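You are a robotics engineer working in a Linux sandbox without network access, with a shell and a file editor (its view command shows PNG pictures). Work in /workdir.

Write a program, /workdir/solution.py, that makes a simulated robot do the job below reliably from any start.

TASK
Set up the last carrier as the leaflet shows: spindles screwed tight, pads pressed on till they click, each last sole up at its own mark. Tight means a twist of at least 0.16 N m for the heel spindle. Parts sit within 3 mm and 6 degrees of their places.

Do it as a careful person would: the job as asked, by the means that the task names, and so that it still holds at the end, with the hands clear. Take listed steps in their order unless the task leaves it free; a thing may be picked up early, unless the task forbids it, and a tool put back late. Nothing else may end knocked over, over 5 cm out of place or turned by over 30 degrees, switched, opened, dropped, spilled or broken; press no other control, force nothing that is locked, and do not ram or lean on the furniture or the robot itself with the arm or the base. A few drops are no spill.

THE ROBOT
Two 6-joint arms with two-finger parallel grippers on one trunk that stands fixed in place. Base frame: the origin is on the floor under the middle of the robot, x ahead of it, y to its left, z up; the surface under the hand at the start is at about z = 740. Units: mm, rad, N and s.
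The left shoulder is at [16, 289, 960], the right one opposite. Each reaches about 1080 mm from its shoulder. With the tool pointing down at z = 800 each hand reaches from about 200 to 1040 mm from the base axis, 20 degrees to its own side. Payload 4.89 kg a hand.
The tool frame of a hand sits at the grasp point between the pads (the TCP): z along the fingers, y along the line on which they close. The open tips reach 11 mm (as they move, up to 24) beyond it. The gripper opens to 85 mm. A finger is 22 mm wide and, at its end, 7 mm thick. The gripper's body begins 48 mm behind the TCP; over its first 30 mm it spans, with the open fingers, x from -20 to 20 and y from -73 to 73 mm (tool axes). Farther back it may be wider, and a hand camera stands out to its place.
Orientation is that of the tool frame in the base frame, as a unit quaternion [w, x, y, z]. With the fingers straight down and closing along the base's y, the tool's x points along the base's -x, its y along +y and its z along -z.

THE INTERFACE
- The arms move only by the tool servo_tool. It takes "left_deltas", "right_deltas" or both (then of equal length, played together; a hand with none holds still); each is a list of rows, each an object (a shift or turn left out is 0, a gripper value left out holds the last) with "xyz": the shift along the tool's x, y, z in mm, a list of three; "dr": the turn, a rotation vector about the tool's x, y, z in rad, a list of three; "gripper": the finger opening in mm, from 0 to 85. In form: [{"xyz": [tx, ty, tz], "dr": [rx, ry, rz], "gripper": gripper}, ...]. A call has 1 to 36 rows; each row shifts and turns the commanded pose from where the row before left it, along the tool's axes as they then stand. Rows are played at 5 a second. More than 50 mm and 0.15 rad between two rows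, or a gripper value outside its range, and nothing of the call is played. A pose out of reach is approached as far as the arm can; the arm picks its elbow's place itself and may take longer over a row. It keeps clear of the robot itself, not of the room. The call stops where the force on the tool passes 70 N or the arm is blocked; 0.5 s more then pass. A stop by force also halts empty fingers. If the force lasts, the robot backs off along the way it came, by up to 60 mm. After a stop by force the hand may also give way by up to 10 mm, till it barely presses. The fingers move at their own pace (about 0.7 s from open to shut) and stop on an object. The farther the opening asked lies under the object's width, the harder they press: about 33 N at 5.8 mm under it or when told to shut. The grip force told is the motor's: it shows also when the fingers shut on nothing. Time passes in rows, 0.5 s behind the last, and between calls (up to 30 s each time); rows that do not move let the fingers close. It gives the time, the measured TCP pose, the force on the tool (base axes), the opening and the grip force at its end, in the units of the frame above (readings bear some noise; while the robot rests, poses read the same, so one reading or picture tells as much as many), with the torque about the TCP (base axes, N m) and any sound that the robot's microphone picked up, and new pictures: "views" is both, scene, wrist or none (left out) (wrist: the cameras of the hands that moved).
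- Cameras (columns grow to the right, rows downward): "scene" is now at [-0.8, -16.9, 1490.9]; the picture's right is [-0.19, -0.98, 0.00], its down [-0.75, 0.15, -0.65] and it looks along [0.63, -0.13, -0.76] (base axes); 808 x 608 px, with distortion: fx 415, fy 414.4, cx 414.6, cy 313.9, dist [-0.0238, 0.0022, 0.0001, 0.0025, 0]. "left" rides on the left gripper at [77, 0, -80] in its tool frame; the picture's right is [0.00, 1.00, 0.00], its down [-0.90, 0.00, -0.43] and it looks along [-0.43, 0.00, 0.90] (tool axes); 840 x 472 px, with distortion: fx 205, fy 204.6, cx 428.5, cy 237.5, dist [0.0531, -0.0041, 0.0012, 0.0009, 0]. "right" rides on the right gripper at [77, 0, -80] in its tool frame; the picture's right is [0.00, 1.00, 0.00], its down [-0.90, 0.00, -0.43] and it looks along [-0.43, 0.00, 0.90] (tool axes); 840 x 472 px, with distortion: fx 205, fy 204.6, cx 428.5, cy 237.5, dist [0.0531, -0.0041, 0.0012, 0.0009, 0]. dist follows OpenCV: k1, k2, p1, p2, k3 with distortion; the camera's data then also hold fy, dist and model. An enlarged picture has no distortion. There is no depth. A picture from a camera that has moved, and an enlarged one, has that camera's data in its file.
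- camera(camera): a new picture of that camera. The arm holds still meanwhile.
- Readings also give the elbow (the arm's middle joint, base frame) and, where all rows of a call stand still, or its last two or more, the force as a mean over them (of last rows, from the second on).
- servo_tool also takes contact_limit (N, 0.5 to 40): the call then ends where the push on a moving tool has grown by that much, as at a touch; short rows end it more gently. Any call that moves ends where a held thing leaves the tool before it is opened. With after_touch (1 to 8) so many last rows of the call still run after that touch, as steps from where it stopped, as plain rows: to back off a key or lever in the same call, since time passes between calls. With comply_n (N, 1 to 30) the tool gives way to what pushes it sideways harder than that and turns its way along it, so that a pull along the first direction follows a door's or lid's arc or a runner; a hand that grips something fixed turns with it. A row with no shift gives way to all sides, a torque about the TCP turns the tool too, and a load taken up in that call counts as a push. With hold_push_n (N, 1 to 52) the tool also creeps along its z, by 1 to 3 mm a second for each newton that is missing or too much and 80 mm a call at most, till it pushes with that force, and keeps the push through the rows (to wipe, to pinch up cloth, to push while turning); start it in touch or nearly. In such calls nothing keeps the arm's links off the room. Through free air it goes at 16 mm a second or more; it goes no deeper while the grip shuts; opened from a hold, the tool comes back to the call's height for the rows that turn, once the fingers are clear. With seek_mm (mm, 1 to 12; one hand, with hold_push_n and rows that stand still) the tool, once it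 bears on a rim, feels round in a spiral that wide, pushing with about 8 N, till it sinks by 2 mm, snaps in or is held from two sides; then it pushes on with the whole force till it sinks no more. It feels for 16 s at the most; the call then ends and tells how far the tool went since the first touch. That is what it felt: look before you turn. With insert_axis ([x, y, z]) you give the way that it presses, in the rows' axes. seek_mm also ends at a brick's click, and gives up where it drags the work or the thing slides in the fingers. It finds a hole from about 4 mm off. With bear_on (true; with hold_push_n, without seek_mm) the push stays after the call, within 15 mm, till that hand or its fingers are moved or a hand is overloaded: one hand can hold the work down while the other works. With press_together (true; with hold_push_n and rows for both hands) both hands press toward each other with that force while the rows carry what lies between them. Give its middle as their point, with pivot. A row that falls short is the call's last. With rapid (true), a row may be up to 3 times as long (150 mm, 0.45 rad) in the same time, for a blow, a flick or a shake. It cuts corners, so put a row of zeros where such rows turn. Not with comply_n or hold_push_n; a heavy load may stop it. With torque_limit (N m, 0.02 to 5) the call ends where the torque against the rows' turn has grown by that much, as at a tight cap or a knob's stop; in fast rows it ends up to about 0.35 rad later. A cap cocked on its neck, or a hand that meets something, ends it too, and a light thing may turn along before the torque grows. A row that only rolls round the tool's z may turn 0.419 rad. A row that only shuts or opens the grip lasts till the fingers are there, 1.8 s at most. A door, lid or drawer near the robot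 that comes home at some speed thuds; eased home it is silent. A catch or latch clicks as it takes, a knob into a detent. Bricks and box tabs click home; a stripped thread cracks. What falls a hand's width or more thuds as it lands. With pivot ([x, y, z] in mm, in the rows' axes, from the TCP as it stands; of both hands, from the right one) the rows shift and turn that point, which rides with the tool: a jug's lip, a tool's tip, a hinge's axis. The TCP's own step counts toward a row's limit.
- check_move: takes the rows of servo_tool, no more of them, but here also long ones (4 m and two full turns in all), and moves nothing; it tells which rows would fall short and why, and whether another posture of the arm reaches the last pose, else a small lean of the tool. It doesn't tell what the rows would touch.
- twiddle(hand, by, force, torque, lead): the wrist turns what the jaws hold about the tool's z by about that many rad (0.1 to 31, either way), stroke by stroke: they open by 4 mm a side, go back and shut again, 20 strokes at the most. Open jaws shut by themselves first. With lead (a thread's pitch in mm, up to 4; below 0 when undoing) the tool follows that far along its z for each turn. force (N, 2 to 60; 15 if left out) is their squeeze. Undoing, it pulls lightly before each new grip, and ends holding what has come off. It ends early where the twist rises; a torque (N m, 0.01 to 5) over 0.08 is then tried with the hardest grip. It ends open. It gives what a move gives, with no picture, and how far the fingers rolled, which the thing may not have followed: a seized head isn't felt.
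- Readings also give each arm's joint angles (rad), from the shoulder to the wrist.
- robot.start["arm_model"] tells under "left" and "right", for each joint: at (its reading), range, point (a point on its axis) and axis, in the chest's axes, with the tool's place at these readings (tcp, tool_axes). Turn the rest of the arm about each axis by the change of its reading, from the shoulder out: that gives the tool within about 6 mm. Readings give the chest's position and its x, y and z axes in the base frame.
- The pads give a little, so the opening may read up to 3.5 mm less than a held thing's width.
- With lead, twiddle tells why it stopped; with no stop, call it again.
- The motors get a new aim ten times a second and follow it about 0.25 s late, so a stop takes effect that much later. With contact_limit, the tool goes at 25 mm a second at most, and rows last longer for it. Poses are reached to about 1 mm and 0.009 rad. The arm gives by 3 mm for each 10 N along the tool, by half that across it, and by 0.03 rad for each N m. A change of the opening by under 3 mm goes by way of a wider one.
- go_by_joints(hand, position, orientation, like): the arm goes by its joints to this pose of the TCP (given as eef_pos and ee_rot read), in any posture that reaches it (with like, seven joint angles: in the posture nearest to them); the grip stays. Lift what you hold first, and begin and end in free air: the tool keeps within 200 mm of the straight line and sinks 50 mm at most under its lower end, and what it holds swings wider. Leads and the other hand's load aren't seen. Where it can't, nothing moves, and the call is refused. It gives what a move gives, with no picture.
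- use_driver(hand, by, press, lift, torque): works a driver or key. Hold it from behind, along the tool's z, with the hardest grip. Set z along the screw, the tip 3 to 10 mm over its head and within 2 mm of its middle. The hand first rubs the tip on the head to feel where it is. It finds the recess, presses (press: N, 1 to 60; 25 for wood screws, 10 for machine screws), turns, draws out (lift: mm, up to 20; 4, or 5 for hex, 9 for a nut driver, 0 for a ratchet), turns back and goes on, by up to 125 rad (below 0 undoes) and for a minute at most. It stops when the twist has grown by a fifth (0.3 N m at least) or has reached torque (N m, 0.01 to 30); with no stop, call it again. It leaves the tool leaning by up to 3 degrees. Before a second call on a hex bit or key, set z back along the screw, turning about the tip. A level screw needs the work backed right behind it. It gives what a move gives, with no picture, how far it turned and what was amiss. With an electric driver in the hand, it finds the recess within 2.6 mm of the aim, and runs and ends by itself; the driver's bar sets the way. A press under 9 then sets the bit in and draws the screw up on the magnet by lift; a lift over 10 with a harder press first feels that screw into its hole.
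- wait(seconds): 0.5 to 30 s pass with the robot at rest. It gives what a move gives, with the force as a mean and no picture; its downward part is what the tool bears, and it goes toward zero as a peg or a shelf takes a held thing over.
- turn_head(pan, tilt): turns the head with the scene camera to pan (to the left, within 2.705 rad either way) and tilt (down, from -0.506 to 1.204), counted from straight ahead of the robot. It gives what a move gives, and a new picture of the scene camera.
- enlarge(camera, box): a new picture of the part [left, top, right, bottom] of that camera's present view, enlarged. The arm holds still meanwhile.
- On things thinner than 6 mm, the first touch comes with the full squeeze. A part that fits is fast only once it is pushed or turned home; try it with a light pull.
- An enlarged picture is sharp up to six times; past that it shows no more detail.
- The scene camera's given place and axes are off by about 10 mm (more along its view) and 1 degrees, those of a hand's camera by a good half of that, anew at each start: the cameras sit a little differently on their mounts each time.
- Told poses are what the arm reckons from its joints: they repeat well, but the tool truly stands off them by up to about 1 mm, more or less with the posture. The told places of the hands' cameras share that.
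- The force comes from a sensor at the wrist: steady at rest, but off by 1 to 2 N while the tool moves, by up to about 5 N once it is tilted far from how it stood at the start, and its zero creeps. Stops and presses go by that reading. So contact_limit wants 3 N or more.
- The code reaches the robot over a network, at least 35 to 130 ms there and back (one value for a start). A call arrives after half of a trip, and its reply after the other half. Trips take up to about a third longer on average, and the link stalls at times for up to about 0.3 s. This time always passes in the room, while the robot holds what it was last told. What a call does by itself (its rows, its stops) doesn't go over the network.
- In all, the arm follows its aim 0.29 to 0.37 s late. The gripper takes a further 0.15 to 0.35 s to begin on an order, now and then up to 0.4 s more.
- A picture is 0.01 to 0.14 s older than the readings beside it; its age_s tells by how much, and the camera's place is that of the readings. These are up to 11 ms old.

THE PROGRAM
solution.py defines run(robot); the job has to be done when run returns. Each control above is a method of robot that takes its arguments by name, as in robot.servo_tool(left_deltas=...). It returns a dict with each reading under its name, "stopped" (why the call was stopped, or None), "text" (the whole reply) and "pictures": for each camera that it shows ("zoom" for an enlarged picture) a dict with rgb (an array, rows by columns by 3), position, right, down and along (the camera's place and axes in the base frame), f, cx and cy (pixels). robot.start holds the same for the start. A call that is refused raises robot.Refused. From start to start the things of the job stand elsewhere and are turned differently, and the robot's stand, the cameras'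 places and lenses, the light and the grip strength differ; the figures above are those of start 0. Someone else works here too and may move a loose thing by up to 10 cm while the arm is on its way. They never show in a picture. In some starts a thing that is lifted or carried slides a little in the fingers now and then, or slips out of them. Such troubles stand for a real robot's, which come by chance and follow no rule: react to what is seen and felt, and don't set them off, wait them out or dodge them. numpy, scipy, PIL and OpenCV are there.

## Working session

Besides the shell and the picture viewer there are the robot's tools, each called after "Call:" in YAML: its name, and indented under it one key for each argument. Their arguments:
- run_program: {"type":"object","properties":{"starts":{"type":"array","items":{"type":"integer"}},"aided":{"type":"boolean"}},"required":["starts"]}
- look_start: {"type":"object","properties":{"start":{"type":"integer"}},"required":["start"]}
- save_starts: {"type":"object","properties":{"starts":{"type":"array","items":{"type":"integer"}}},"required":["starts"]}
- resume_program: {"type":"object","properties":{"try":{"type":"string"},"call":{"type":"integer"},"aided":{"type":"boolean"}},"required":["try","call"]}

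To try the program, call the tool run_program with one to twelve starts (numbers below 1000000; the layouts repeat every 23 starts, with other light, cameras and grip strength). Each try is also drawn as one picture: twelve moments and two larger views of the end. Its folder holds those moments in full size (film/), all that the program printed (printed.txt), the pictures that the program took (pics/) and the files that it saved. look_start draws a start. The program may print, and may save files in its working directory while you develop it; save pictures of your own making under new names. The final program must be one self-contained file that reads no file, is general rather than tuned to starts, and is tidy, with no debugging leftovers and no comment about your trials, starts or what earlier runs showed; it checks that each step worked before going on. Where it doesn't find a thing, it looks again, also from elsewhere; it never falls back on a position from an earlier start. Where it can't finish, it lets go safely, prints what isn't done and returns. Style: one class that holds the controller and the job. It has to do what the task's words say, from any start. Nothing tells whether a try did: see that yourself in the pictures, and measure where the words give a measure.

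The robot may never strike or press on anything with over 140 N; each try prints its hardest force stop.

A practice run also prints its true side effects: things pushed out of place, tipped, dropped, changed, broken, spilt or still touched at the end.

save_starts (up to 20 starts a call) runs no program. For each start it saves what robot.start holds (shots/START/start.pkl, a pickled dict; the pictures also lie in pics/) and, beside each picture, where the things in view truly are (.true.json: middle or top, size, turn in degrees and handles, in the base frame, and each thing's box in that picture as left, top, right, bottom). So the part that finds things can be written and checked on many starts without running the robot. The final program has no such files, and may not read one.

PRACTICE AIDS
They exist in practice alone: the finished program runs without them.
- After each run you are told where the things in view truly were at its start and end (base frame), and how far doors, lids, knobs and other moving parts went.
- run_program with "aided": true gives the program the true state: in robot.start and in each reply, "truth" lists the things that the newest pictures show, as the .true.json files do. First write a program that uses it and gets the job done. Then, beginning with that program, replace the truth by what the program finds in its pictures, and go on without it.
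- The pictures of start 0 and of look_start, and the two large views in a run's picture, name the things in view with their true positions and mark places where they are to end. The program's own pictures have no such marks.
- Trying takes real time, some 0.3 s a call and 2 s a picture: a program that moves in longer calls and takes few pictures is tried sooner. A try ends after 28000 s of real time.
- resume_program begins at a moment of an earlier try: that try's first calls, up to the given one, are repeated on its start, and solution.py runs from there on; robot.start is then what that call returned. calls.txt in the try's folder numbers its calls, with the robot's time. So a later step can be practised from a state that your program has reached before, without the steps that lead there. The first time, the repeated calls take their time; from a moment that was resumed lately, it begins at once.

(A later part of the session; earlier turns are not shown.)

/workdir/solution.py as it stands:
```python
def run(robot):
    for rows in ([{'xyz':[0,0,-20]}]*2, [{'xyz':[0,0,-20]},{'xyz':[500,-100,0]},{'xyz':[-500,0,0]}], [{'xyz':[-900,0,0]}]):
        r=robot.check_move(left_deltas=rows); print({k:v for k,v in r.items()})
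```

```bash
cd /workdir && wc -l src/* && cat build.sh && cat src/p0_head* src/p1_motion*
```

```text
  310 src/p0_head.py
  271 src/p1_motion.py
  159 src/p2_vision.py
  117 src/p3_fit.py
  189 src/p4_survey.py
  482 src/p5_parts.py
  228 src/p6_lasts.py
   90 src/p7_job.py
    3 src/p9_end.py
 1849 total
#!/bin/bash
cd /workdir; cat src/p*.py > job.py
if [ -n "$1" ]; then cat job.py dev/wrap.py "$@" > solution.py; else cp job.py solution.py; fi
python3 -m py_compile solution.py && wc -l solution.py
"""Sets up the last carrier: spindles, posts, pads, lot tag and lasts, in the leaflet's order.

Lengths are in mm, angles in rad, poses are 4 x 4 matrices. The work frame is the plate as it
was first found: x along the row of marks, y from the spindles to the posts, z up from its top.
"""
import itertools
from functools import partial
from types import SimpleNamespace as Record

import cv2
import numpy as np
from scipy.interpolate import CubicSpline, PchipInterpolator
from scipy.optimize import least_squares
from scipy.spatial import KDTree
from scipy.spatial.distance import cdist
from scipy.spatial.transform import Rotation

EX, EY, UP = np.eye(3)
HANDS = ('left', 'right')
OTHER = {'left': 'right', 'right': 'left'}
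SIDE = {'left': 1, 'right': -1}
STILL = {'xyz': [0, 0, 0]}

# The right arm; the left one is its mirror image.
ARM_ROOT = np.array([60., -420., 960.])
UPPER_ARM, FOREARM, ARM_OFFSET, WRIST, HAND = 425., 392., 134., 100., 242.
TOOL_AT_ZERO = np.array([[-1., 0, 0], [0, 0, 1], [0, 1, 0]])
JOINT_LOW = np.array([-2.8, -1.5, 0.12, -1.05, 0.3, -3.0])
JOINT_HIGH = np.array([2.8, 1.8, 2.68, 4.6, 2.85, 3.0])
LINK_RADII = np.tile([95., 95., 85., 80., 80., 60.], 8)

# The carrier.
PLATE_LEVEL = 761.
PLATE_HALF = np.array([205., 107.5])
MAT, TABLE = -12., -21.
MAT_EDGES = np.array([[-470., -222.], [470., 130.]])
BENCH = np.array([[-520., -270.], [520., 170.]])
TABLE_TOP = np.array([[-560., -280.], [560., 280.]])
COLUMNS = (-156., -52., 52., 156.)
SPINDLE_ROW, POST_ROW, MARK_ROW = -52.5, 78.5, -90.
HOLES = np.array([[x, y, 0.] for y in (SPINDLE_ROW, POST_ROW) for x in COLUMNS])
SLOT, SLOT_TOP, SLOT_RIM = np.array([0., -99.7, 0.]), 16., 4.5
RACK_TOP, HOLDER_TOP = 8., 2.

# Colours as hue, its range and the least saturation.
TINTS = {'red': (3, 10, 0.42), 'orange': (19, 5, 0.55), 'yellow': (51, 11.5, 0.3), 'blue': (213, 16, 0.23)}

# The small parts. profile: (radius, height) over the seat; share: the least part of its picture that
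# has its colour; stub: radius and length under the seat; depth: how far it goes in; stored: the
# seat's height at the start; pinch: the height at which it is gripped, and how far beyond the TCP.
KINDS = {
    'spindle': Record(profile=[(12.3, 0), (14, 2), (14, 26), (12.3, 28), (5.4, 28), (5.4, 69), (3.7, 72)],
                      colour='yellow', share=0.12, stub=(5., 10.), depth=10., stored=RACK_TOP,
                      pinch=(16., 14.), width=28., opening=42.),
    'post': Record(profile=[(10, 0), (10, 63), (4, 63), (4, 69.5), (2.7, 71)],
                   colour=None, stub=(5., 11.), depth=11., stored=RACK_TOP, pinch=(36., 8.), width=20., opening=36.),
    'pad': Record(profile=[(15, 0), (15, 11.8), (10, 14.2), (4, 15.8)],
                  colour='red', share=0.7, stub=(15., 0.), depth=8., stored=MAT, pinch=(8., 18.), width=30., opening=44.),
    'tag': Record(profile=[(1, 0), (1, 34)], section=(20, 2), colour='orange', share=0.35,
                  stub=(1., 12.), depth=12., stored=HOLDER_TOP, pinch=(22., 12.), width=4., opening=22.),
    'hole': Record(profile=[(5.4, -0.1), (5.4, 0)], colour=None),
    'plate': Record(profile=[(1, -0.1), (1, 0)], section=PLATE_HALF, colour=None),
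    'slot': Record(profile=[(1, 0), (1, SLOT_TOP)], section=(25, 7), colour=None)}
LEANS = (0, 0.12, -0.12, 0.25, -0.25, 0.4, -0.4, 0.55, -0.55, 0.7, -0.7, 0.85, -0.85, 1.)
AROUND = np.arange(24) * np.pi / 12
PITCH = 1.5
UPRIGHT = (3, 3, 0.01, 0.001, 0.001, 0.001)

# Sections of the larger right last, x from heel to toe and z from sole to thimble: x, z of sole
# and crest, y of sole and crest, and the half widths at the shares of the height in LAST_LEVELS.
LAST_LEVELS = np.array([0, .1, .28, .5, .72, .9, 1])
LAST_SECTIONS = np.array([
    [-114.5, -26.5, -14.4, -1.4, -1.8, 3.8, 5.2, 7.4, 6.3, 2.4, 1.0, 0.3],
    [-112.5, -35.9, -2.8, -1.7, -1.9, 7.5, 9.1, 11.5, 11.1, 8.0, 4.3, 0.3],
    [-107.5, -46.1, 15.4, -1.4, -1.9, 14.1, 17.0, 19.2, 17.8, 12.9, 7.0, 0.3],
    [-98.5, -48.1, 36.5, -0.5, -1.6, 21.7, 24.1, 23.0, 19.0, 14.0, 8.7, 4.7],
    [-84.5, -48.7, 44.9, -0.3, -1.7, 24.7, 27.4, 26.9, 20.7, 14.9, 11.4, 8.5],
    [-66.5, -46.9, 48.6, -0.1, -0.9, 25.8, 28.4, 28.4, 23.2, 16.7, 12.0, 9.6],
    [-48.5, -43.7, 50.2, 0.0, 0.6, 25.8, 28.4, 28.8, 24.2, 18.0, 13.2, 10.0],
    [-30.5, -41.3, 48.9, 0.1, 2.3, 26.3, 29.4, 29.5, 25.0, 18.5, 13.9, 9.8],
    [-12.5, -42.2, 35.8, 0.1, 3.6, 28.1, 31.6, 31.4, 27.6, 19.4, 13.1, 9.5],
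    [5.5, -45.1, 16.1, 0.0, 4.3, 32.8, 35.7, 35.9, 31.4, 22.2, 15.2, 9.5],
    [23.5, -48.1, 1.9, -0.1, 4.1, 37.3, 39.5, 40.2, 36.1, 27.2, 18.8, 12.1],
    [41.5, -46.1, -3.2, 0.4, 4.8, 38.6, 41.8, 41.3, 39.0, 32.1, 24.2, 15.8],
    [61.5, -37.1, -3.5, 2.3, 6.4, 37.0, 39.1, 39.0, 37.1, 33.1, 27.4, 20.6],
    [81.5, -24.7, -0.1, 4.5, 8.0, 33.3, 34.7, 34.8, 33.4, 31.2, 28.4, 23.5],
    [99.5, -13.5, 5.1, 6.5, 9.0, 29.4, 30.7, 30.5, 29.5, 27.9, 26.5, 23.7],
    [110.5, -4.3, 6.9, 7.9, 9.5, 27.2, 27.2, 26.7, 25.9, 24.8, 22.9, 20.8],
    [114.5, 0.2, 3.1, 8.5, 9.7, 19.9, 19.9, 19.9, 19.5, 18.8, 18.0, 17.4]])
LAST_SCALE = {'blue': np.ones(3), 'yellow': np.array([223 / 229, 84 / 85, 1])}
THIMBLE, HEEL = np.array([-71., 0.6, 49.]), np.array([-78., 0., -48.])
BALANCE, LAST_SEAT, SOLE_OPENING, ASKEW = -15., 30., 76., 0.022
LYING_HEIGHT, LYING_PITCH, LYING_ROLL = 30.4, 0.112, 0.21
LAST_SPOTS = tuple(itertools.product((-380, -330, -290, 290, 330, 380), (-40, 10)))


def unit(v):
    return np.asarray(v, float) / np.linalg.norm(v)


def rot(v):
    return cv2.Rodrigues(np.array(v, float))[0]


def rotvec(R):
    return Rotation.from_matrix(R[:3, :3]).as_rotvec()


def pose(R=None, p=(0, 0, 0)):
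    T = np.eye(4)
    T[:3, :3] = np.eye(3) if R is None else R
    T[:3, 3] = p
    return T


def twist(x):
    """The pose that shifts by x[:3] and turns by the rotation vector x[3:]."""
    return pose(rot(x[3:6]), x[:3])


def inv(T):
    return pose(T[:3, :3].T, -T[:3, :3].T @ T[:3, 3])


def apply(T, points):
    return np.asarray(points, float) @ T[:3, :3].T + T[:3, 3]


def shifted(T, by):
    return pose(T[:3, :3], T[:3, 3] + by)


def heading(v):
    return np.arctan2(v[1], v[0])


def level(angle):
    return np.array([np.cos(angle), np.sin(angle), 0.])


def downward(p, yaw, lean=0.):
    """A tool pointing down whose camera looks toward yaw; lean tips the fingers that way."""
    return pose(rot(yaw * UP) @ rot((np.pi - lean) * EY), p)


def tilt(T):
    """The tool's angle from pointing straight down."""
    return np.arccos(np.clip(-T[2, 2], -1, 1))


def finger_reach(opening):
    """How far the finger tips stand beyond the TCP."""
    return min(24., np.sqrt(57 ** 2 - max(0, opening / 2 - 5) ** 2) - 32)


def hand_boxes(opening):
    """The hand as boxes (low corner, high corner) in the tool frame."""
    g, e = opening / 2, finger_reach(opening)
    finger = np.array([[[-11, g, e - 8], [11, g + 8, e]], [[-12, g, e - 38], [12, g + 15, e - 8]],
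                       [[-20, g + 4, -48], [20, g + 36, e - 38]],
                       [[-20, g / 2 + 6, -48], [20, g + 6, e / 2 - 46]]])
    body = [[[-20, -73, -78], [20, 73, -48]], [[-58, -45, -120], [40, 45, -74]],
            [[-50, -50, -300], [50, 50, -120]], [[38, -18, -112], [97, 18, -62]]]
    return np.concatenate([finger, np.sort(finger * [1, -1, 1], axis=1), body])


def corners(boxes):
    picks = np.array(list(itertools.product((0, 1), repeat=3)))
    return np.asarray(boxes, float)[:, picks, [0, 1, 2]].reshape(-1, 3)


def outside(points, low, high):
    """How far points lie beyond a rectangle in x or y; below 0 inside it."""
    points = np.asarray(points)[..., :2]
    return np.maximum(low - points, points - high).max(-1)


def cheapest(options):
    return min(options, key=lambda option: option[0], default=(np.inf, None, None, None))


def block(half_x, half_y, low, high, step=6.):
    """Points that fill an upright block."""
    spans = ((-half_x, half_x), (-half_y, half_y), (low, high))
    axes = [np.linspace(a, b, int((b - a) / step) + 2) for a, b in spans]
    return np.stack(np.meshgrid(*axes), -1).reshape(-1, 3)


def filled(boxes, step):
    return np.concatenate([block(*(high - low)[:2] / 2, low[2], high[2], step) + (low + high) * [0.5, 0.5, 0]
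                           for low, high in boxes])


def lathe(profile, section=None):
    """Rings of points on a turned part, or on a block with these half sizes."""
    if section is None:
        loop = np.array([level(angle)[:2] for angle in np.arange(48) * np.pi / 24])
    else:
        turns = np.array([[1, -1], [1, 1], [-1, 1], [-1, -1], [1, -1]]) * section
        loop = np.concatenate([np.linspace(a, b, int(np.abs(b - a).max() / 3) + 1, endpoint=False)
                               for a, b in zip(turns, turns[1:])])
    steps = [np.linspace(a, b, int(np.abs(np.subtract(b, a)).max() / 4) + 1, endpoint=False)
             for a, b in zip(profile, profile[1:])]
    return np.array([np.c_[r * loop, np.full(len(loop), z)] for r, z in np.vstack(steps + [profile[-1]])])


def last_rings(scale):
    """Rings of points on a last, from heel to toe."""
    count, levels = len(LAST_SECTIONS), len(LAST_LEVELS)
    along = np.linspace(0, count - 1, 4 * count - 3)
    x = PchipInterpolator(np.arange(count), LAST_SECTIONS[:, 0])(along)[:, None]
    table = CubicSpline(np.arange(count), LAST_SECTIONS[:, 1:], bc_type='natural')(along)
    spread = CubicSpline(np.arange(levels), np.eye(levels), bc_type='natural')(np.arange(2 * levels - 1) / 2)
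    share = spread @ LAST_LEVELS
    z = table[:, :1] + (table[:, 1:2] - table[:, :1]) * share
    y = table[:, 2:3] + (table[:, 3:4] - table[:, 2:3]) * share
    one, two = (np.stack([x + 0 * z, y + s * table[:, 4:] @ spread.T, z], -1) for s in (1, -1))
    crest = np.linspace(one[:, -1], two[:, -1], 5, axis=1)[:, 1:-1]
    sole = np.linspace(two[:, 0], one[:, 0], 10, axis=1)[:, 1:-1]
    return np.concatenate([one, crest, two[:, ::-1], sole], 1) * scale


def edges_of(rings):
    """The edges of the surface through the rings, each with the normals of its two faces."""
    caps = [np.broadcast_to(ring.mean(0), (1,) + ring.shape) for ring in (rings[0], rings[-1])]
    here = np.concatenate([caps[0], rings, caps[1]])
    ahead = np.roll(here, -1, 1)
    normals = np.cross(ahead[:-1] - here[1:], ahead[1:] - here[:-1])
    normals *= np.sign((normals * (here[1:] - rings.mean((0, 1)))).sum())
    normals /= np.linalg.norm(normals, axis=2, keepdims=True)
    around = here[1:-1], ahead[1:-1], normals[:-1], normals[1:], here[2:]
    along = here[:-1], here[1:], np.roll(normals, 1, 1), normals, ahead[1:]
    a, b, one, two, beyond = (np.concatenate([x, y]).reshape(-1, 3) for x, y in zip(around, along))
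    sharp = (one * two).sum(1) < np.where(np.maximum(one[:, 2], two[:, 2]) > 0.999, 0.9, 0.5)
    keep = ~sharp | ((one * (beyond - a)).sum(1) < 0)
    return Record(at=(a + b)[keep] / 2, run=(b - a)[keep], one=one[keep], two=two[keep], sharp=sharp[keep])


def new_part(kind, T, colour=None, foot=None):
    if kind == 'last':
        size = LAST_SCALE[colour] * [1, 1 if foot == 'R' else -1, 1]
        rings = last_rings(size)
        part = Record(colour=colour, share=0.45, foot=foot, thimble=THIMBLE * size,
                      stub=(0., 0.), depth=42., width=56., opening=85.)
    else:
        part = Record(**vars(KINDS[kind]))
        rings = lathe(part.profile, getattr(part, 'section', None))
    radius, length = getattr(part, 'stub', (0, 0))
    stub = [lathe([(radius, -length), (radius, 0)], getattr(part, 'section', None))] if length else []
    whole = np.concatenate([piece[:-1] if kind == 'tag' else piece for piece in stub] + [rings])
    vars(part).update(kind=kind, pose=T, rings=whole, edges=edges_of(rings), bare=edges_of(whole),
                      middle=(rings.min((0, 1)) + rings.max((0, 1))) / 2, placed=False, lost=False, source=None)
    return part


def skin(part, T):
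    return apply(T, part.rings.reshape(-1, 3))


def moved(part, T):
    """A copy of the part at another pose."""
    return Record(**{**vars(part), 'pose': T})


def lying(p, yaw, side):
    """A last on the mat with its toe toward yaw and its thimble to the left (1) or right (-1)."""
    R = rot(yaw * UP) @ rot(-LYING_PITCH * EY) @ rot(-side * (np.pi / 2 + LYING_ROLL) * EX)
    return pose(R, [p[0], p[1], MAT + LYING_HEIGHT])


def project(view, points):
    local = apply(inv(view.pose), points)
    return view.centre + view.f * local[..., :2] / np.maximum(local[..., 2:], 1.)


def on_plane(view, pixels, z):
    """Where the rays through these pixels meet the height z."""
    flat = (np.asarray(pixels, float) - view.centre) / view.f
    rays = np.concatenate([flat, np.ones_like(flat[..., :1])], -1) @ view.pose[:3, :3].T
    return view.pose[:3, 3] + rays * (z - view.pose[2, 3]) / np.minimum(rays[..., 2:], -1e-3)


def sample(image, pixels):
    """The image at a grid of pixels; NaN outside it."""
    pixels = np.clip(pixels, -10, 9999).astype(np.float32)
    return cv2.remap(image, pixels[..., 0], pixels[..., 1], cv2.INTER_LINEAR, borderValue=(np.nan,) * 3)


def tint(rgb, colour):
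    """How surely each pixel has that colour, from 0 to 1."""
    hue, spread, least = TINTS[colour]
    hsv = cv2.cvtColor(np.nan_to_num(rgb).astype(np.float32).reshape(-1, 1, 3), cv2.COLOR_RGB2HSV)
    h, s, v = np.moveaxis(hsv.reshape(rgb.shape), -1, 0)
    fits = np.minimum((spread - np.abs((h - hue + 180) % 360 - 180)) / 4, (s - least) / 0.12)
    return np.clip(np.minimum(fits, (v - 25) / 15) + 0.5, 0, 1)


def grid(low, high, step, z=0.):
    x, y = np.meshgrid(np.arange(low[0], high[0] + 1e-6, step), np.arange(low[1], high[1] + 1e-6, step))
    return np.stack([x, y, np.full_like(x, z, float)], -1)


def blobs(mask, least=1):
    """The connected parts of a mask, the largest first."""
    count, labels, stats, centres = cv2.connectedComponentsWithStats(mask.astype(np.uint8))
    found = [Record(index=i, labels=labels, area=stats[i, 4], box=stats[i, :4], centre=centres[i])
             for i in range(1, count) if stats[i, 4] >= least]
    return sorted(found, key=lambda blob: -blob.area)


class LastCarrierJob:
    """The controller of both arms and the job."""

    def __init__(self, robot):
        self.robot = robot
        self.state = dict(robot.start)
        self.lenses = dict(robot.start['pictures'])
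        self.frame = {name: pose(p=PLATE_LEVEL * UP) for name in self.lenses}
        self.mount = {hand: inv(self.frame[hand] @ self.tcp(hand)) @ self.told_pose(self.lenses[hand])
                      for hand in HANDS}
        self.mount_error = {name: np.eye(4) for name in self.lenses}
        self.gains = {name: np.ones(3, np.float32) for name in self.lenses}
        self.load = {hand: None for hand in HANDS}
        self.plate = None
        self.parts = [new_part(kind, np.eye(4)) for kind in ('pad', 'spindle', 'post') * 4 + ('tag',)]
        self.parts += [new_part('last', np.eye(4), colour, 'R') for colour in LAST_SCALE for _ in 'LR']
        for part in self.parts:
            part.lost = True
        self.fixtures = []
        self.sounds = ''
        self.troubles = []
        self.mishaps = (RuntimeError, ValueError, robot.Refused)

    # ---------------------------------------------------------------- readings and kinematics

    def call(self, control, **arguments):
        reply = getattr(self.robot, control)(**arguments)
        self.state.update(reply)
        self.sounds += ''.join(reply['text'].split('heard')[1:])
        return reply

    def tcp(self, hand):
        w, x, y, z = self.state[hand + '_ee_rot']
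        told = pose(Rotation.from_quat([x, y, z, w]).as_matrix(), self.state[hand + '_eef_pos'])
        return inv(self.frame[hand]) @ told

    def opening(self, hand):
        return self.state[hand + '_opening']

    def root(self, hand):
        return apply(inv(self.frame[hand]), ARM_ROOT * [1, -SIDE[hand], 1])

    def joints(self, hand, T, margin=0.):
        """The joint angles of a tool pose, or None unless they are within range by the margin."""
        mirror = np.diag([1., -SIDE[hand], 1, 1])
        T = mirror @ self.frame[hand] @ T @ mirror
        x, y, z = T[:3, 3] - HAND * T[:3, 2] - ARM_ROOT
        radius = max(np.hypot(x, y), ARM_OFFSET)
        swing = np.arctan2(y, x) - np.arcsin(ARM_OFFSET / radius)
        R = rot(-swing * UP) @ T[:3, :3] @ TOOL_AT_ZERO.T
        pitch = np.arctan2(-R[0, 1], -R[2, 1])
        out, rise = np.sqrt(radius ** 2 - ARM_OFFSET ** 2) - WRIST * np.cos(pitch), z + WRIST * np.sin(pitch)
        bend = np.clip((out ** 2 + rise ** 2 - UPPER_ARM ** 2 - FOREARM ** 2) / (2 * UPPER_ARM * FOREARM), -1, 1)
        elbow = np.arccos(bend)
        shoulder = np.arctan2(out, rise) - np.arctan2(FOREARM * np.sin(elbow), UPPER_ARM + FOREARM * bend)
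        q = np.array([swing, shoulder, elbow, (shoulder + elbow - pitch + 1.3) % (2 * np.pi) - 1.3,
                      np.arccos(np.clip(R[1, 1], -1, 1)), np.arctan2(-R[1, 0], R[1, 2])])
        room = min((q - JOINT_LOW).min(), (JOINT_HIGH - q).min(), (radius - ARM_OFFSET - 30) / 100)
        return q if room > margin else None

    def arm(self, hand, q):
        """The tool pose at these joint angles, and the arm as a chain of points."""
        pitch, swing = q[1] + q[2] - q[3], rot(q[0] * UP)
        R = swing @ rot(pitch * EY) @ rot(-q[4] * EX) @ rot(q[5] * EY) @ TOOL_AT_ZERO
        elbow = UPPER_ARM * rot(q[1] * EY)[:, 2]
        wrist = elbow + FOREARM * rot((q[1] + q[2]) * EY)[:, 2]
        aside = ARM_OFFSET * EY
        chain = np.array([aside, elbow + aside, elbow, wrist, wrist + aside,
                          wrist + aside + WRIST * rot(pitch * EY)[:, 0]]) @ swing.T + ARM_ROOT
        mirror = np.diag([1., -SIDE[hand], 1, 1])
        into = inv(self.frame[hand]) @ mirror
        tool = into @ pose(R, chain[-1] + HAND * R[:, 2]) @ mirror
        chain = np.vstack([apply(into, chain), apply(tool, -110 * UP)])
        return tool, np.linspace(chain[:-1], chain[1:], 8).reshape(-1, 3)

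    def links(self, hand, T):
        return self.arm(hand, self.joints(hand, T, -np.inf))[1]

    def reachable(self, hand, *poses, margin=0.02):
        return all(self.joints(hand, T, margin) is not None for T in poses)

    # ---------------------------------------------------------------- clearance

    def holder(self, part):
        return next((hand for hand in HANDS if self.load[hand] is part), None)

    def resting(self, *without):
        """The parts that are known to be on the bench."""
        return [part for part in self.parts
                if not (part.lost or self.holder(part) or any(part is other for other in without))]

    def floor(self, points):
        """The height of the plate, the mat or the table under the points."""
        on_plate = outside(apply(inv(self.plate), points), -PLATE_HALF, PLATE_HALF) < 2
        return np.where(on_plate, 0, np.where(outside(points, *MAT_EDGES) < 2, MAT, TABLE))

    def obstacles(self, *without):
        """Points on everything known to stand on the bench."""
        if self.plate is None:
            return np.zeros((0, 3))
        loose = [skin(part, part.pose)[::3] for part in self.resting(*without)]
        rim = block(*PLATE_HALF, 0, 0, 10)
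        rim = rim[(np.abs(rim[:, :2]) > PLATE_HALF - 1).any(1)]
        slot = block(25, 7, 0, SLOT_TOP) + SLOT
        leaflet = block(220, 0, 0, 260, 18)
        leaflet[:, 1] = 180 + 0.3 * leaflet[:, 2]
        return np.concatenate(loose + self.fixtures + [apply(self.plate, rim), apply(self.plate, slot), leaflet])

    def clearance(self, poses, boxes, points):
        """The least distance between boxes that ride with the tool and the points; 30 at the most."""
        least, tips = 30., corners(boxes)
        for T in poses:
            hull = apply(T, tips)
            near = points[((points > hull.min(0) - least) & (points < hull.max(0) + least)).all(1)]
            if len(near):
                local = apply(inv(T), near)[:, None]
                beyond = np.maximum(boxes[:, 0] - local, local - boxes[:, 1])
                gaps = np.linalg.norm(beyond.clip(0), axis=2) + beyond.max(2).clip(None, 0)
                least = min(least, gaps.min())
        return least

    def headroom(self, T, boxes):
        """How far the boxes' lowest corner is above the floor."""
        hull = apply(T, corners(boxes))
        return (hull[:, 2] - self.floor(hull)).min()

    def arm_room(self, hand, poses, points):
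        """The least room between the arm's links and the bench with the things on it; 30 at the most."""
        chain = np.concatenate([self.links(hand, T)[LINK_RADII > 60] for T in poses])
        low = chain[(chain[:, 2] < 230) & (outside(chain, *BENCH) < 300)]
        return min(cdist(low, points).min(initial=100), low[:, 2].min(initial=100) - TABLE) - 70

    def arms_apart(self, hand, poses):
        """The least room between this arm at these poses and the other, with their hands and loads."""
        def body(side, T, shape):
            return np.vstack([self.links(side, T), apply(T, shape)]), np.r_[LINK_RADII, np.full(len(shape), 18)]

        own, other = (filled(self.swept_boxes(side, self.opening(side)), 40) for side in (hand, OTHER[hand]))
        beside, reach = body(OTHER[hand], self.tcp(OTHER[hand]), other)
        return min((cdist(points, beside) - radii[:, None] - reach).min()
                   for points, radii in (body(hand, T, own) for T in poses))

    def swept_boxes(self, hand, opening):
        boxes = hand_boxes(opening)
        if self.load[hand] is None:
            return boxes
        pieces = np.array_split(apply(self.load[hand].in_hand, self.load[hand].rings), 4)
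        return np.concatenate([boxes, [[piece.min((0, 1)), piece.max((0, 1))] for piece in pieces]])

    # ---------------------------------------------------------------- motion

    def servo(self, hand, rows, **limits):
        """Plays rows, as many calls as it takes, up to the first stop."""
        for first in range(0, len(rows), 36):
            reply = self.call('servo_tool', **{hand + '_deltas': rows[first:first + 36]}, **limits)
            if reply['stopped']:
                break
        return reply

    @staticmethod
    def rows(poses, step, turn):
        """Rows along straight lines through the poses."""
        rows = []
        for A, B in zip(poses, poses[1:]):
            shift, spin = B[:3, 3] - A[:3, 3], rotvec(inv(A) @ B)
            count = max(1, int(np.ceil(max(np.linalg.norm(shift) / step, np.linalg.norm(spin) / turn))))
            for i in range(count):
                axes = A[:3, :3] @ rot(spin * i / count)
                rows.append({'xyz': (shift @ axes / count).tolist(), 'dr': (spin / count).tolist()})
        return rows

    def move(self, hand, *poses, step=45., turn=0.14, grip=None):
        """Goes through free air along straight lines, and comes to rest."""
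        rows = self.rows((self.tcp(hand),) + poses, step, turn) + [STILL, STILL]
        if grip is not None:
            rows[0]['gripper'] = grip
        reply = self.servo(hand, rows)
        if reply['stopped']:
            raise RuntimeError(f'the {hand} arm was stopped: {reply["stopped"]}')
        if np.linalg.norm(self.tcp(hand)[:3, 3] - poses[-1][:3, 3]) > 12:
            raise RuntimeError(f'the {hand} arm did not get to its goal')

    def feel(self, hand, goal, force, step=5.):
        """Goes straight toward the goal and tells whether a touch ended the way."""
        reply = self.servo(hand, self.rows((self.tcp(hand), goal), step, 0.05), contact_limit=force)
        if reply['stopped'] and 'as much as was asked' not in reply['stopped']:
            raise RuntimeError(f'the {hand} arm was stopped: {reply["stopped"]}')
        return bool(reply['stopped'])

    def fingers(self, hand, opening):
        self.servo(hand, [{'gripper': float(np.clip(opening, 0, 85))}, STILL])
        return self.opening(hand)

    def raised(self, hand, T, height, inward=0):
        """The pose lifted to that height, drawn toward the shoulder as far as the reach needs."""
        T = shifted(T, max(0, height - T[2, 3]) * UP)
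        toward = unit((self.root(hand) - T[:3, 3]) * [1, 1, 0])
        poses = (shifted(T, pull * toward) for pull in range(inward, inward + 200, 10))
        return next((T for T in poses if self.reachable(hand, T, margin=0)), None)

    def swing(self, hand, A, B, step, turn):
        """Poses on the way from A to B along which every joint turns evenly."""
        start, end = self.joints(hand, A, -np.inf), self.joints(hand, B, -np.inf)
        dense = [self.arm(hand, q)[0] for q in np.linspace(start, end, 81)]
        cost = np.cumsum([0] + [max(np.linalg.norm(b[:3, 3] - a[:3, 3]) / step,
                                    np.linalg.norm(rotvec(inv(a) @ b)) / turn) + 1e-6
                                for a, b in zip(dense, dense[1:])])
        shares = np.interp(np.linspace(0, cost[-1], int(cost[-1] * 1.05) + 2), cost, np.linspace(0, 1, 81))
        return dense, [self.arm(hand, start + (end - start) * share)[0] for share in shares[1:]]

    def travel(self, hand, goal, grip=None, step=45., turn=0.14):
        """Takes the hand to a pose in free air, as directly as the bench and the other arm allow."""
        if not self.reachable(hand, goal, margin=-0.05):
            raise RuntimeError(f'the {hand} arm cannot reach its goal')
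        start, points, alone = self.tcp(hand), self.obstacles(), self.parked(OTHER[hand])
        boxes = self.swept_boxes(hand, max(self.opening(hand), grip or 0))
        measures = [] if self.plate is None else [
            lambda poses: min(self.headroom(T, boxes) for T in poses),
            lambda poses: self.clearance(poses, boxes, points),
            lambda poses: self.arm_room(hand, poses[::3], points) + 10]
        ends = [shifted(T, rise * UP) for T in (start, goal) for rise in range(0, 120, 10)]
        needs = [(measure, min(15, measure(ends) - 1.5)) for measure in measures]
        if not alone:
            needs.append((lambda poses: self.arms_apart(hand, poses[::3]),
                          min(0, self.arms_apart(hand, [start, goal]) - 5)))
        pulls = (0,) if alone else (0, 120, 240)
        for lift, first, second in sorted(itertools.product(range(0, 400, 25), pulls, pulls), key=sum):
            height = min(start[2, 3], goal[2, 3]) + lift
            A, B = self.raised(hand, start, height, first), self.raised(hand, goal, height, second)
            if A is None or B is None:
                continue
            dense, way = self.swing(hand, A, B, step, turn)
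            for T, end in ((A, start), (B, goal)):
                dense += [shifted(end, share * (T - end)[:3, 3]) for share in np.linspace(0, 1, 18)]
            if all(measure(dense) >= least for measure, least in needs):
                up, down = ([] if np.allclose(T, end, atol=0.5) else [T] for T, end in ((A, start), (goal, B)))
                return self.move(hand, *up, *way, *down, step=step, turn=turn, grip=grip)
        raise RuntimeError(f'no free way for the {hand} arm')

    def rise(self, hand, by, step=30.):
        """Lifts the hand straight up, as far as that or its reach."""
        T = self.tcp(hand)
        heights = [height for height in np.linspace(0, by, 9) if self.reachable(hand, shifted(T, height * UP), margin=-0.05)]
        self.move(hand, shifted(T, max(heights, default=0) * UP), step=step)

    def strain(self, hand, *poses, other=None):
        """How awkward these poses are for the arm; infinite if out of reach or too near the other arm."""
        joints = [self.joints(hand, T, 0.04) for T in poses]
        if any(q is None for q in joints):
            return np.inf
        beside = self.links(OTHER[hand], self.parking_pose(OTHER[hand]) if other is None else other)
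        if (cdist(self.links(hand, poses[0]), beside) < LINK_RADII + LINK_RADII[:, None]).any():
            return np.inf
        margin = np.minimum(joints - JOINT_LOW, JOINT_HIGH - joints).min()
        return max(0, 0.35 - margin) + 0.01 * np.abs(joints[0] - self.joints(hand, self.tcp(hand), -np.inf)).sum()

    def parking_pose(self, hand):
        """A pose out to the arm's own side, away from the bench."""
        for swing in SIDE[hand] * np.arange(0.5, 2.3, 0.25):
            spot = ARM_ROOT * [1, -SIDE[hand], 1] + (370 if self.plate is None else 470) * level(swing) + 160 * UP
            T = inv(self.frame[hand]) @ downward(spot, swing)
            if self.plate is None or outside(T[:3, 3], *BENCH) > 150 and T[1, 3] < BENCH[1, 1] + 30:
                break
        return T

    def parked(self, hand):
        return np.linalg.norm((self.tcp(hand) - self.parking_pose(hand))[:3, 3]) < 10

    def park(self, hand):
        if not self.parked(hand):
            self.travel(hand, self.parking_pose(hand))
```

```bash
cd /workdir && cat src/p2_vision* src/p3_fit*
```

```text
    # ---------------------------------------------------------------- pictures

    @staticmethod
    def told_pose(picture):
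        u, _, v = np.linalg.svd(np.array([picture['right'], picture['down'], picture['along']]).T)
        return pose(u @ v, picture['position'])

    def camera_pose(self, camera):
        if camera == 'scene':
            return inv(self.frame[camera]) @ self.told_pose(self.lenses[camera]) @ self.mount_error[camera]
        return self.tcp(camera) @ self.mount[camera] @ self.mount_error[camera]

    def look(self, camera, point=None, span=None):
        """An enlarged picture that spans so many mm around the point, or the whole view."""
        lens = self.lenses[camera]
        size = np.array(lens['rgb'].shape[1::-1], float)
        middle, half = size / 2, size / 2 - 1
        if point is not None:
            local = apply(inv(self.camera_pose(camera)), point)
            local[2] = max(local[2], 0.4 * np.linalg.norm(local))
            flat = local[:2] / local[2]
            bulge = 1 + lens['dist'][0] * (flat @ flat) + lens['dist'][1] * (flat @ flat) ** 2
            half = half * np.clip(lens['f'] * span / local[2] / size[0], 1 / 6, 1)
            middle = np.clip(lens['f'] * flat * bulge + [lens['cx'], lens['cy']], half, size - half)
        box = [int(round(edge)) for edge in np.r_[middle - half, middle + half]]
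        picture = self.call('enlarge', camera=camera, box=box)['pictures']['zoom']
        view = Record(camera=camera, told=self.told_pose(picture), f=picture['f'], raw=picture['rgb'],
                      centre=np.array([picture['cx'], picture['cy']]),
                      hands={hand: (self.frame[hand] @ self.tcp(hand), self.opening(hand)) for hand in HANDS})
        return self.develop(view)

    def develop(self, view):
        """Gives a view its pose and its colours by the camera's present calibration."""
        view.pose = inv(self.frame[view.camera]) @ view.told @ self.mount_error[view.camera]
        view.screens = [(inv(view.pose) @ inv(self.frame[view.camera]) @ T, hand_boxes(opening))
                        for T, opening in view.hands.values()]
        view.rgb = cv2.GaussianBlur(view.raw.astype(np.float32), (0, 0), 0.7) * self.gains[view.camera]
        return view

    # ---------------------------------------------------------------- the plate

    @staticmethod
    def dark_spots(view, low, high, step):
        """Round dark spots of about a hole's size on the plate's level."""
        ground = grid(low, high, step)
        grey = sample(view.rgb.max(2), project(view, ground))
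        unseen = cv2.dilate(np.isnan(grey).astype(np.uint8), np.ones((5, 5))) > 0
        grey = np.nan_to_num(grey)
        around = cv2.morphologyEx(grey, cv2.MORPH_CLOSE, np.ones((int(20 / step) | 1,) * 2, np.uint8))
        spots = []
        for blob in blobs(grey < 0.72 * around, 35 / step ** 2):
            x, y, w, h = blob.box
            if max(w, h) * step < 19 and blob.area > 0.6 * w * h and not unseen[y:y + h, x:x + w].any():
                spots.append([*(low[:2] + blob.centre * step), 0])
        return np.array(spots).reshape(-1, 3)

    def find_holes(self, view):
        """Matches the plate's pattern of holes; gives the plate's pose and (hole, pixel) pairs."""
        height, width = view.rgb.shape[:2]
        seen = on_plane(view, grid((0, 0), (width, height), 20)[..., :2].reshape(-1, 2), 0)
        low, high = (np.clip(end, view.pose[:3, 3] - 1200, view.pose[:3, 3] + 1200)
                     for end in (seen.min(0), seen.max(0)))
        spots = self.dark_spots(view, low, high, 1.)
        found, pattern = spots @ [1, 1j, 0], HOLES @ [1, 1j, 0]
        marks = (np.array(COLUMNS)[:, None] + [-21, 0, 21] + 1j * (MARK_ROW + np.array([0, 11.5, 0]))).ravel()
        best = None
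        for (a, b), first in itertools.product(itertools.permutations(found, 2), (0, 1, 2, 4, 5, 6)):
            factor = (b - a) / (pattern[first + 1] - pattern[first])
            if not 0.85 < abs(factor) < 1.15:
                continue
            gaps = np.abs((a + factor * (pattern - pattern[first]))[:, None] - found)
            hits = np.flatnonzero(gaps.min(1) < 7)
            if len(hits) < 5:
                continue
            nearest = gaps.argmin(1)[hits]
            factor, origin = np.polyfit(pattern[hits], found[nearest], 1)
            at = origin + factor * np.r_[marks, SLOT @ [1, 1j, 0] + np.array([-8, 0, 8])]
            colour = sample(view.rgb, project(view, np.c_[at.real, at.imag, 0 * at.real])[None])[0]
            bright = colour.max(1) + 1
            vivid = np.ptp(colour[:-3], axis=1) > 0.35 * bright[:-3]
            if vivid.sum() < 4 or np.median(bright[-3:]) > 0.55 * np.median(bright[:-3][vivid]):
                continue
            score = len(hits) + vivid.sum() / 2 - np.abs(origin + factor * pattern[hits] - found[nearest]).mean()
            if best is None or score > best.score:
                eye = view.pose[:3, 3]
                centre = eye + ([origin.real, origin.imag, 0] - eye) / abs(factor)
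                best = Record(score=score, plate=pose(rot(np.angle(factor) * UP), centre),
                              pairs=list(zip(HOLES[hits], project(view, spots[nearest]))))
        return best

    def plate_views(self):
        """Views in which to look for the plate, the cheapest first."""
        pan, tilt = self.state['head pan, tilt']
        for hand in HANDS:
            self.move(hand, shifted(self.tcp(hand), max(10, 360 - self.tcp(hand)[2, 3]) * UP))
            self.park(hand)
        for turn in (0, 0.5, -0.5, 1.1, -1.1):
            if turn:
                self.lenses['scene'] = self.call('turn_head', pan=pan + turn, tilt=tilt)['pictures']['scene']
            eye = self.camera_pose('scene')
            yield self.look('scene', apply(eye, 1000 * UP), 1300)
            if not turn:
                yield from (self.look(hand) for hand in HANDS)

    def find_plate(self):
        match = next(filter(None, map(self.find_holes, self.plate_views())), None)
        if match is None:
            raise RuntimeError('the carrier plate was not found')
        self.frame = {name: frame @ match.plate for name, frame in self.frame.items()}
        self.plate = np.eye(4)

    def calibrate(self, hand):
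        """Fits this hand's camera mount and its arm's reckoning of the plate to views of the holes."""
        self.park(OTHER[hand])
        toward = -self.root(hand) * [1, 1, 0]
        distance, ahead = np.linalg.norm(toward), heading(toward)
        spot = -unit(toward) * max(40, distance - 780)
        sights, views = [], []
        for height, yaw, lean in ((230, 1.3, 0), (230, 0, 0.4), (230, -1.3, 0), (230, -2.6, -0.3),
                                  (300, -0.7, 0), (300, 0, 0), (300, 0.7, -0.2), (280, 2.4, 0.2)):
            T = downward(spot + height * UP, ahead + yaw, lean)
            if len(views) == 4 or not self.reachable(hand, T):
                continue
            self.travel(hand, T)
            view = self.look(hand, 10 * EY, 800)
            match = self.find_holes(view)
            if match and np.linalg.norm(match.plate[:2, 3]) < 50:
                views.append(view)
                sights += [(view, hole, pixel) for hole, pixel in match.pairs]
        if len(views) < 3:
            raise RuntimeError(f'the {hand} camera does not see the plate')

        def plate_of(x):
            return pose(rot(x[9] * UP), x[6:9])

        def misfit(x):
            errors = [project(Record(pose=view.pose @ twist(x), f=view.f, centre=view.centre),
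                              apply(plate_of(x), hole)) - pixel for view, hole, pixel in sights]
            height = self.frame[hand][2, 3] + x[8] - PLATE_LEVEL
            return np.r_[np.ravel(errors), x[:3] / 30, x[3:6] * 15, height / 3]

        x = least_squares(misfit, np.zeros(10), loss='soft_l1', f_scale=0.5).x
        if np.percentile(np.abs(misfit(x)), 85) > 1:
            raise RuntimeError(f'the {hand} views of the plate do not agree')
        self.frame[hand] = self.frame[hand] @ plate_of(x)
        self.mount_error[hand] = twist(x)
        self.balance(hand, views)
        self.park(hand)
        return [self.develop(view) for view in views]

    def balance(self, camera, views):
        """Takes the camera's colour cast from the bare metal of the plate."""
        metal = grid((-190, -35), (190, 60), 10)
        colours = np.concatenate([sample(view.raw.astype(np.float32), project(self.develop(view), metal))
                                  for view in views]).reshape(-1, 3)
        colours = colours[(colours.max(1) < 245) & (colours.min(1) > 50)]
        if len(colours) > 50:
            self.gains[camera] = np.median(colours.mean(1, keepdims=True) / colours, 0).astype(np.float32)


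    # ---------------------------------------------------------------- matching parts to pictures

    @staticmethod
    def in_sight(view, points):
        """Which points lie within the view and behind neither hand."""
        pixels, local = project(view, points), apply(inv(view.pose), points)
        free = (local[:, 2] > 20) & (pixels > 3).all(1) & (pixels < np.array(view.rgb.shape[1::-1]) - 4).all(1)
        for tool, boxes in view.screens:
            start, eye = apply(inv(tool), local)[:, None, None], inv(tool)[:3, 3]
            shares = (boxes[:8] + [[-0.5], [0.5]] - start) / (eye - start + 1e-9)
            free &= ~(shares.min(2).max(2).clip(0) < shares.max(2).min(2).clip(None, 1)).any(1)
        return free

    def contour(self, part, T, view):
        """The part's edges as the view shows them: points, directions across them and lengths."""
        edges = part.bare if T[2, 2] < 0.9 else part.edges
        ray = apply(inv(T), view.pose[:3, 3]) - edges.at
        one, two = ((ray * normal).sum(1) > 0 for normal in (edges.one, edges.two))
        keep = (one != two) | (one & edges.sharp & (part.kind != 'last'))
        ray = ray[keep] / np.linalg.norm(ray[keep], axis=1, keepdims=True)
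        outward, run = (edges.one + edges.two)[keep], edges.run[keep]
        across = np.where(edges.sharp[keep, None], np.cross(run, ray), np.cross(np.cross(ray, outward), ray))
        across *= np.sign((across * outward).sum(1, keepdims=True))
        across /= np.linalg.norm(across, axis=1, keepdims=True) + 1e-9
        return Record(at=apply(T, edges.at[keep]), across=across @ T[:3, :3].T, outer=(one != two)[keep],
                      length=np.abs((run * np.cross(across, ray)).sum(1)))

    def contrast(self, part, edge, inner, outer):
        """How much the colours on the two sides of each edge point look like the part's edge."""
        step = np.linalg.norm(inner - outer, axis=-1) / (np.linalg.norm(inner + outer, axis=-1) / 2 + 30)
        if part.kind in ('pad', 'last'):
            within, beyond = tint(inner, part.colour), tint(outer, part.colour)
            step *= np.where(edge.outer[:, None], (within - beyond).clip(0), within * beyond)
        return np.nan_to_num(step)

    def fit(self, part, views, slack, reach=6., axes=None):
        """Draws the part onto its edges in the views and gives the share of them that is seen.

        slack tells how far it may shift along and turn about the axes, reach how far to search.
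        """
        pivot = pose(p=apply(part.pose, part.middle)) if axes is None else axes
        start, x, stiffness = inv(pivot) @ part.pose, np.zeros(6), np.diag(1 / np.square(slack))
        for span in np.geomspace(reach, 1.2, 9):
            normal, pull, seen, total = stiffness.copy(), -stiffness @ x, 0., 1e-6
            for view in views:
                edge = self.contour(part, part.pose, view)
                length = edge.length * self.in_sight(view, edge.at)
                pixel = np.linalg.norm(pivot[:3, 3] - view.pose[:3, 3]) / view.f
                offsets, gap = np.linspace(-1, 1, 25) * (span + pixel), max(0.6, 1.3 * pixel, span / 6)
                sides = [sample(view.rgb, project(view, edge.at[:, None] + (offsets + side)[:, None]
                                                  * edge.across[:, None])) for side in (-gap, gap)]
                strength = self.contrast(part, edge, *sides)
                peak = (strength * np.exp(-0.5 * (offsets / offsets[-1]) ** 2)).argmax(1)
                top = strength[np.arange(len(peak)), peak]
                ridge = (strength - 0.7 * top[:, None]).clip(1e-9) * (np.abs(offsets - offsets[peak, None]) <= gap)
                miss = (ridge * offsets).sum(1) / ridge.sum(1)
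                found = length * np.minimum(top / 0.1, 1) ** 2 * (peak % 24 > 0)
                weight = found / (1 + (2.5 * miss / offsets[-1]) ** 2) ** 2 / (0.3 + pixel) ** 2 / 5
                across = edge.across @ pivot[:3, :3]
                slopes = np.c_[across, np.cross(apply(inv(pivot), edge.at) - x[:3], across)]
                normal += slopes.T @ (slopes * weight[:, None])
                pull += slopes.T @ (weight * miss)
                seen += found[np.abs(miss) < 0.5 + pixel].sum()
                total += max(length.sum(), 0.4 * edge.length.sum())
            x += np.linalg.solve(normal, pull)
            part.pose = pivot @ twist(x) @ start
        return seen / total

    def has_colour(self, part, view):
        if not part.colour:
            return True
        hull = cv2.convexHull(project(view, apply(part.pose, part.edges.at)).astype(np.int32))
        inside = cv2.fillConvexPoly(np.zeros(view.rgb.shape[:2], np.uint8), hull, 1) > 0
        return inside.any() and tint(view.rgb[inside], part.colour).mean() > part.share

    def scan(self, part, view, rests, step):
        """Poses, the likeliest first, at which the view may show the part in one of its ways of resting."""
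        hits, tile = [], 20 * step
        shifts = grid((-tile / 2,) * 2, (tile / 2 - step,) * 2, step).reshape(-1, 3)
        near = cv2.blur(tint(view.rgb, part.colour), (25, 25)) if part.colour else None
        for spot in grid(*TABLE_TOP + tile / 2, tile).reshape(-1, 3):
            around = spot + shifts + apply(rests[0], part.middle)[2] * UP
            visible = self.in_sight(view, around)
            if part.colour:
                visible &= sample(near, project(view, around)[None])[0] > part.share / 3
            for rest in rests if visible.any() else ():
                T = shifted(rest, spot - apply(rest, part.middle) * [1, 1, 0])
                edge = self.contour(part, T, view)
                points = edge.at[:, None] + shifts[visible]
                length = edge.length * self.in_sight(view, edge.at + shifts[visible].mean(0))

                def score(direction):
                    sides = (sample(view.rgb, project(view, points + side * direction[:, None]))
                             for side in (-0.8 * step, 0.8 * step))
                    return length @ np.minimum(self.contrast(part, edge, *sides) / 0.2, 1) / edge.length.sum()

                scores = score(edge.across) - score(np.cross(edge.across, unit(view.pose[:3, 3] - T[:3, 3])))
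                hits += [(scores[i], shifted(T, shifts[visible][i])) for i in np.flatnonzero(scores > 0.2)]
        return [T for _, T in sorted(hits, key=lambda hit: -hit[0])]

    @staticmethod
    def ink(views, points):
        """How much of its outline's rectangle the letter in a patch of points fills; an R beats an L."""
        shares = []
        for view in views:
            grey = sample(view.rgb.max(2), project(view, points))
            if np.isnan(grey).any():
                continue
            for blob in blobs(grey < np.percentile(grey, (2, 70)).mean(), 60):
                x, y, w, h = blob.box
                sides = cv2.minAreaRect(np.argwhere(blob.labels == blob.index).astype(np.float32))[1]
                if (min(x, y) > 0 and x + w < grey.shape[1] and y + h < grey.shape[0]
                        and 21 < max(sides) < 55 and min(sides) > 0.42 * max(sides)):
                    shares.append(blob.area / (sides[0] + 1) / (sides[1] + 1))
                    break
        return np.median(shares) if shares else None
```

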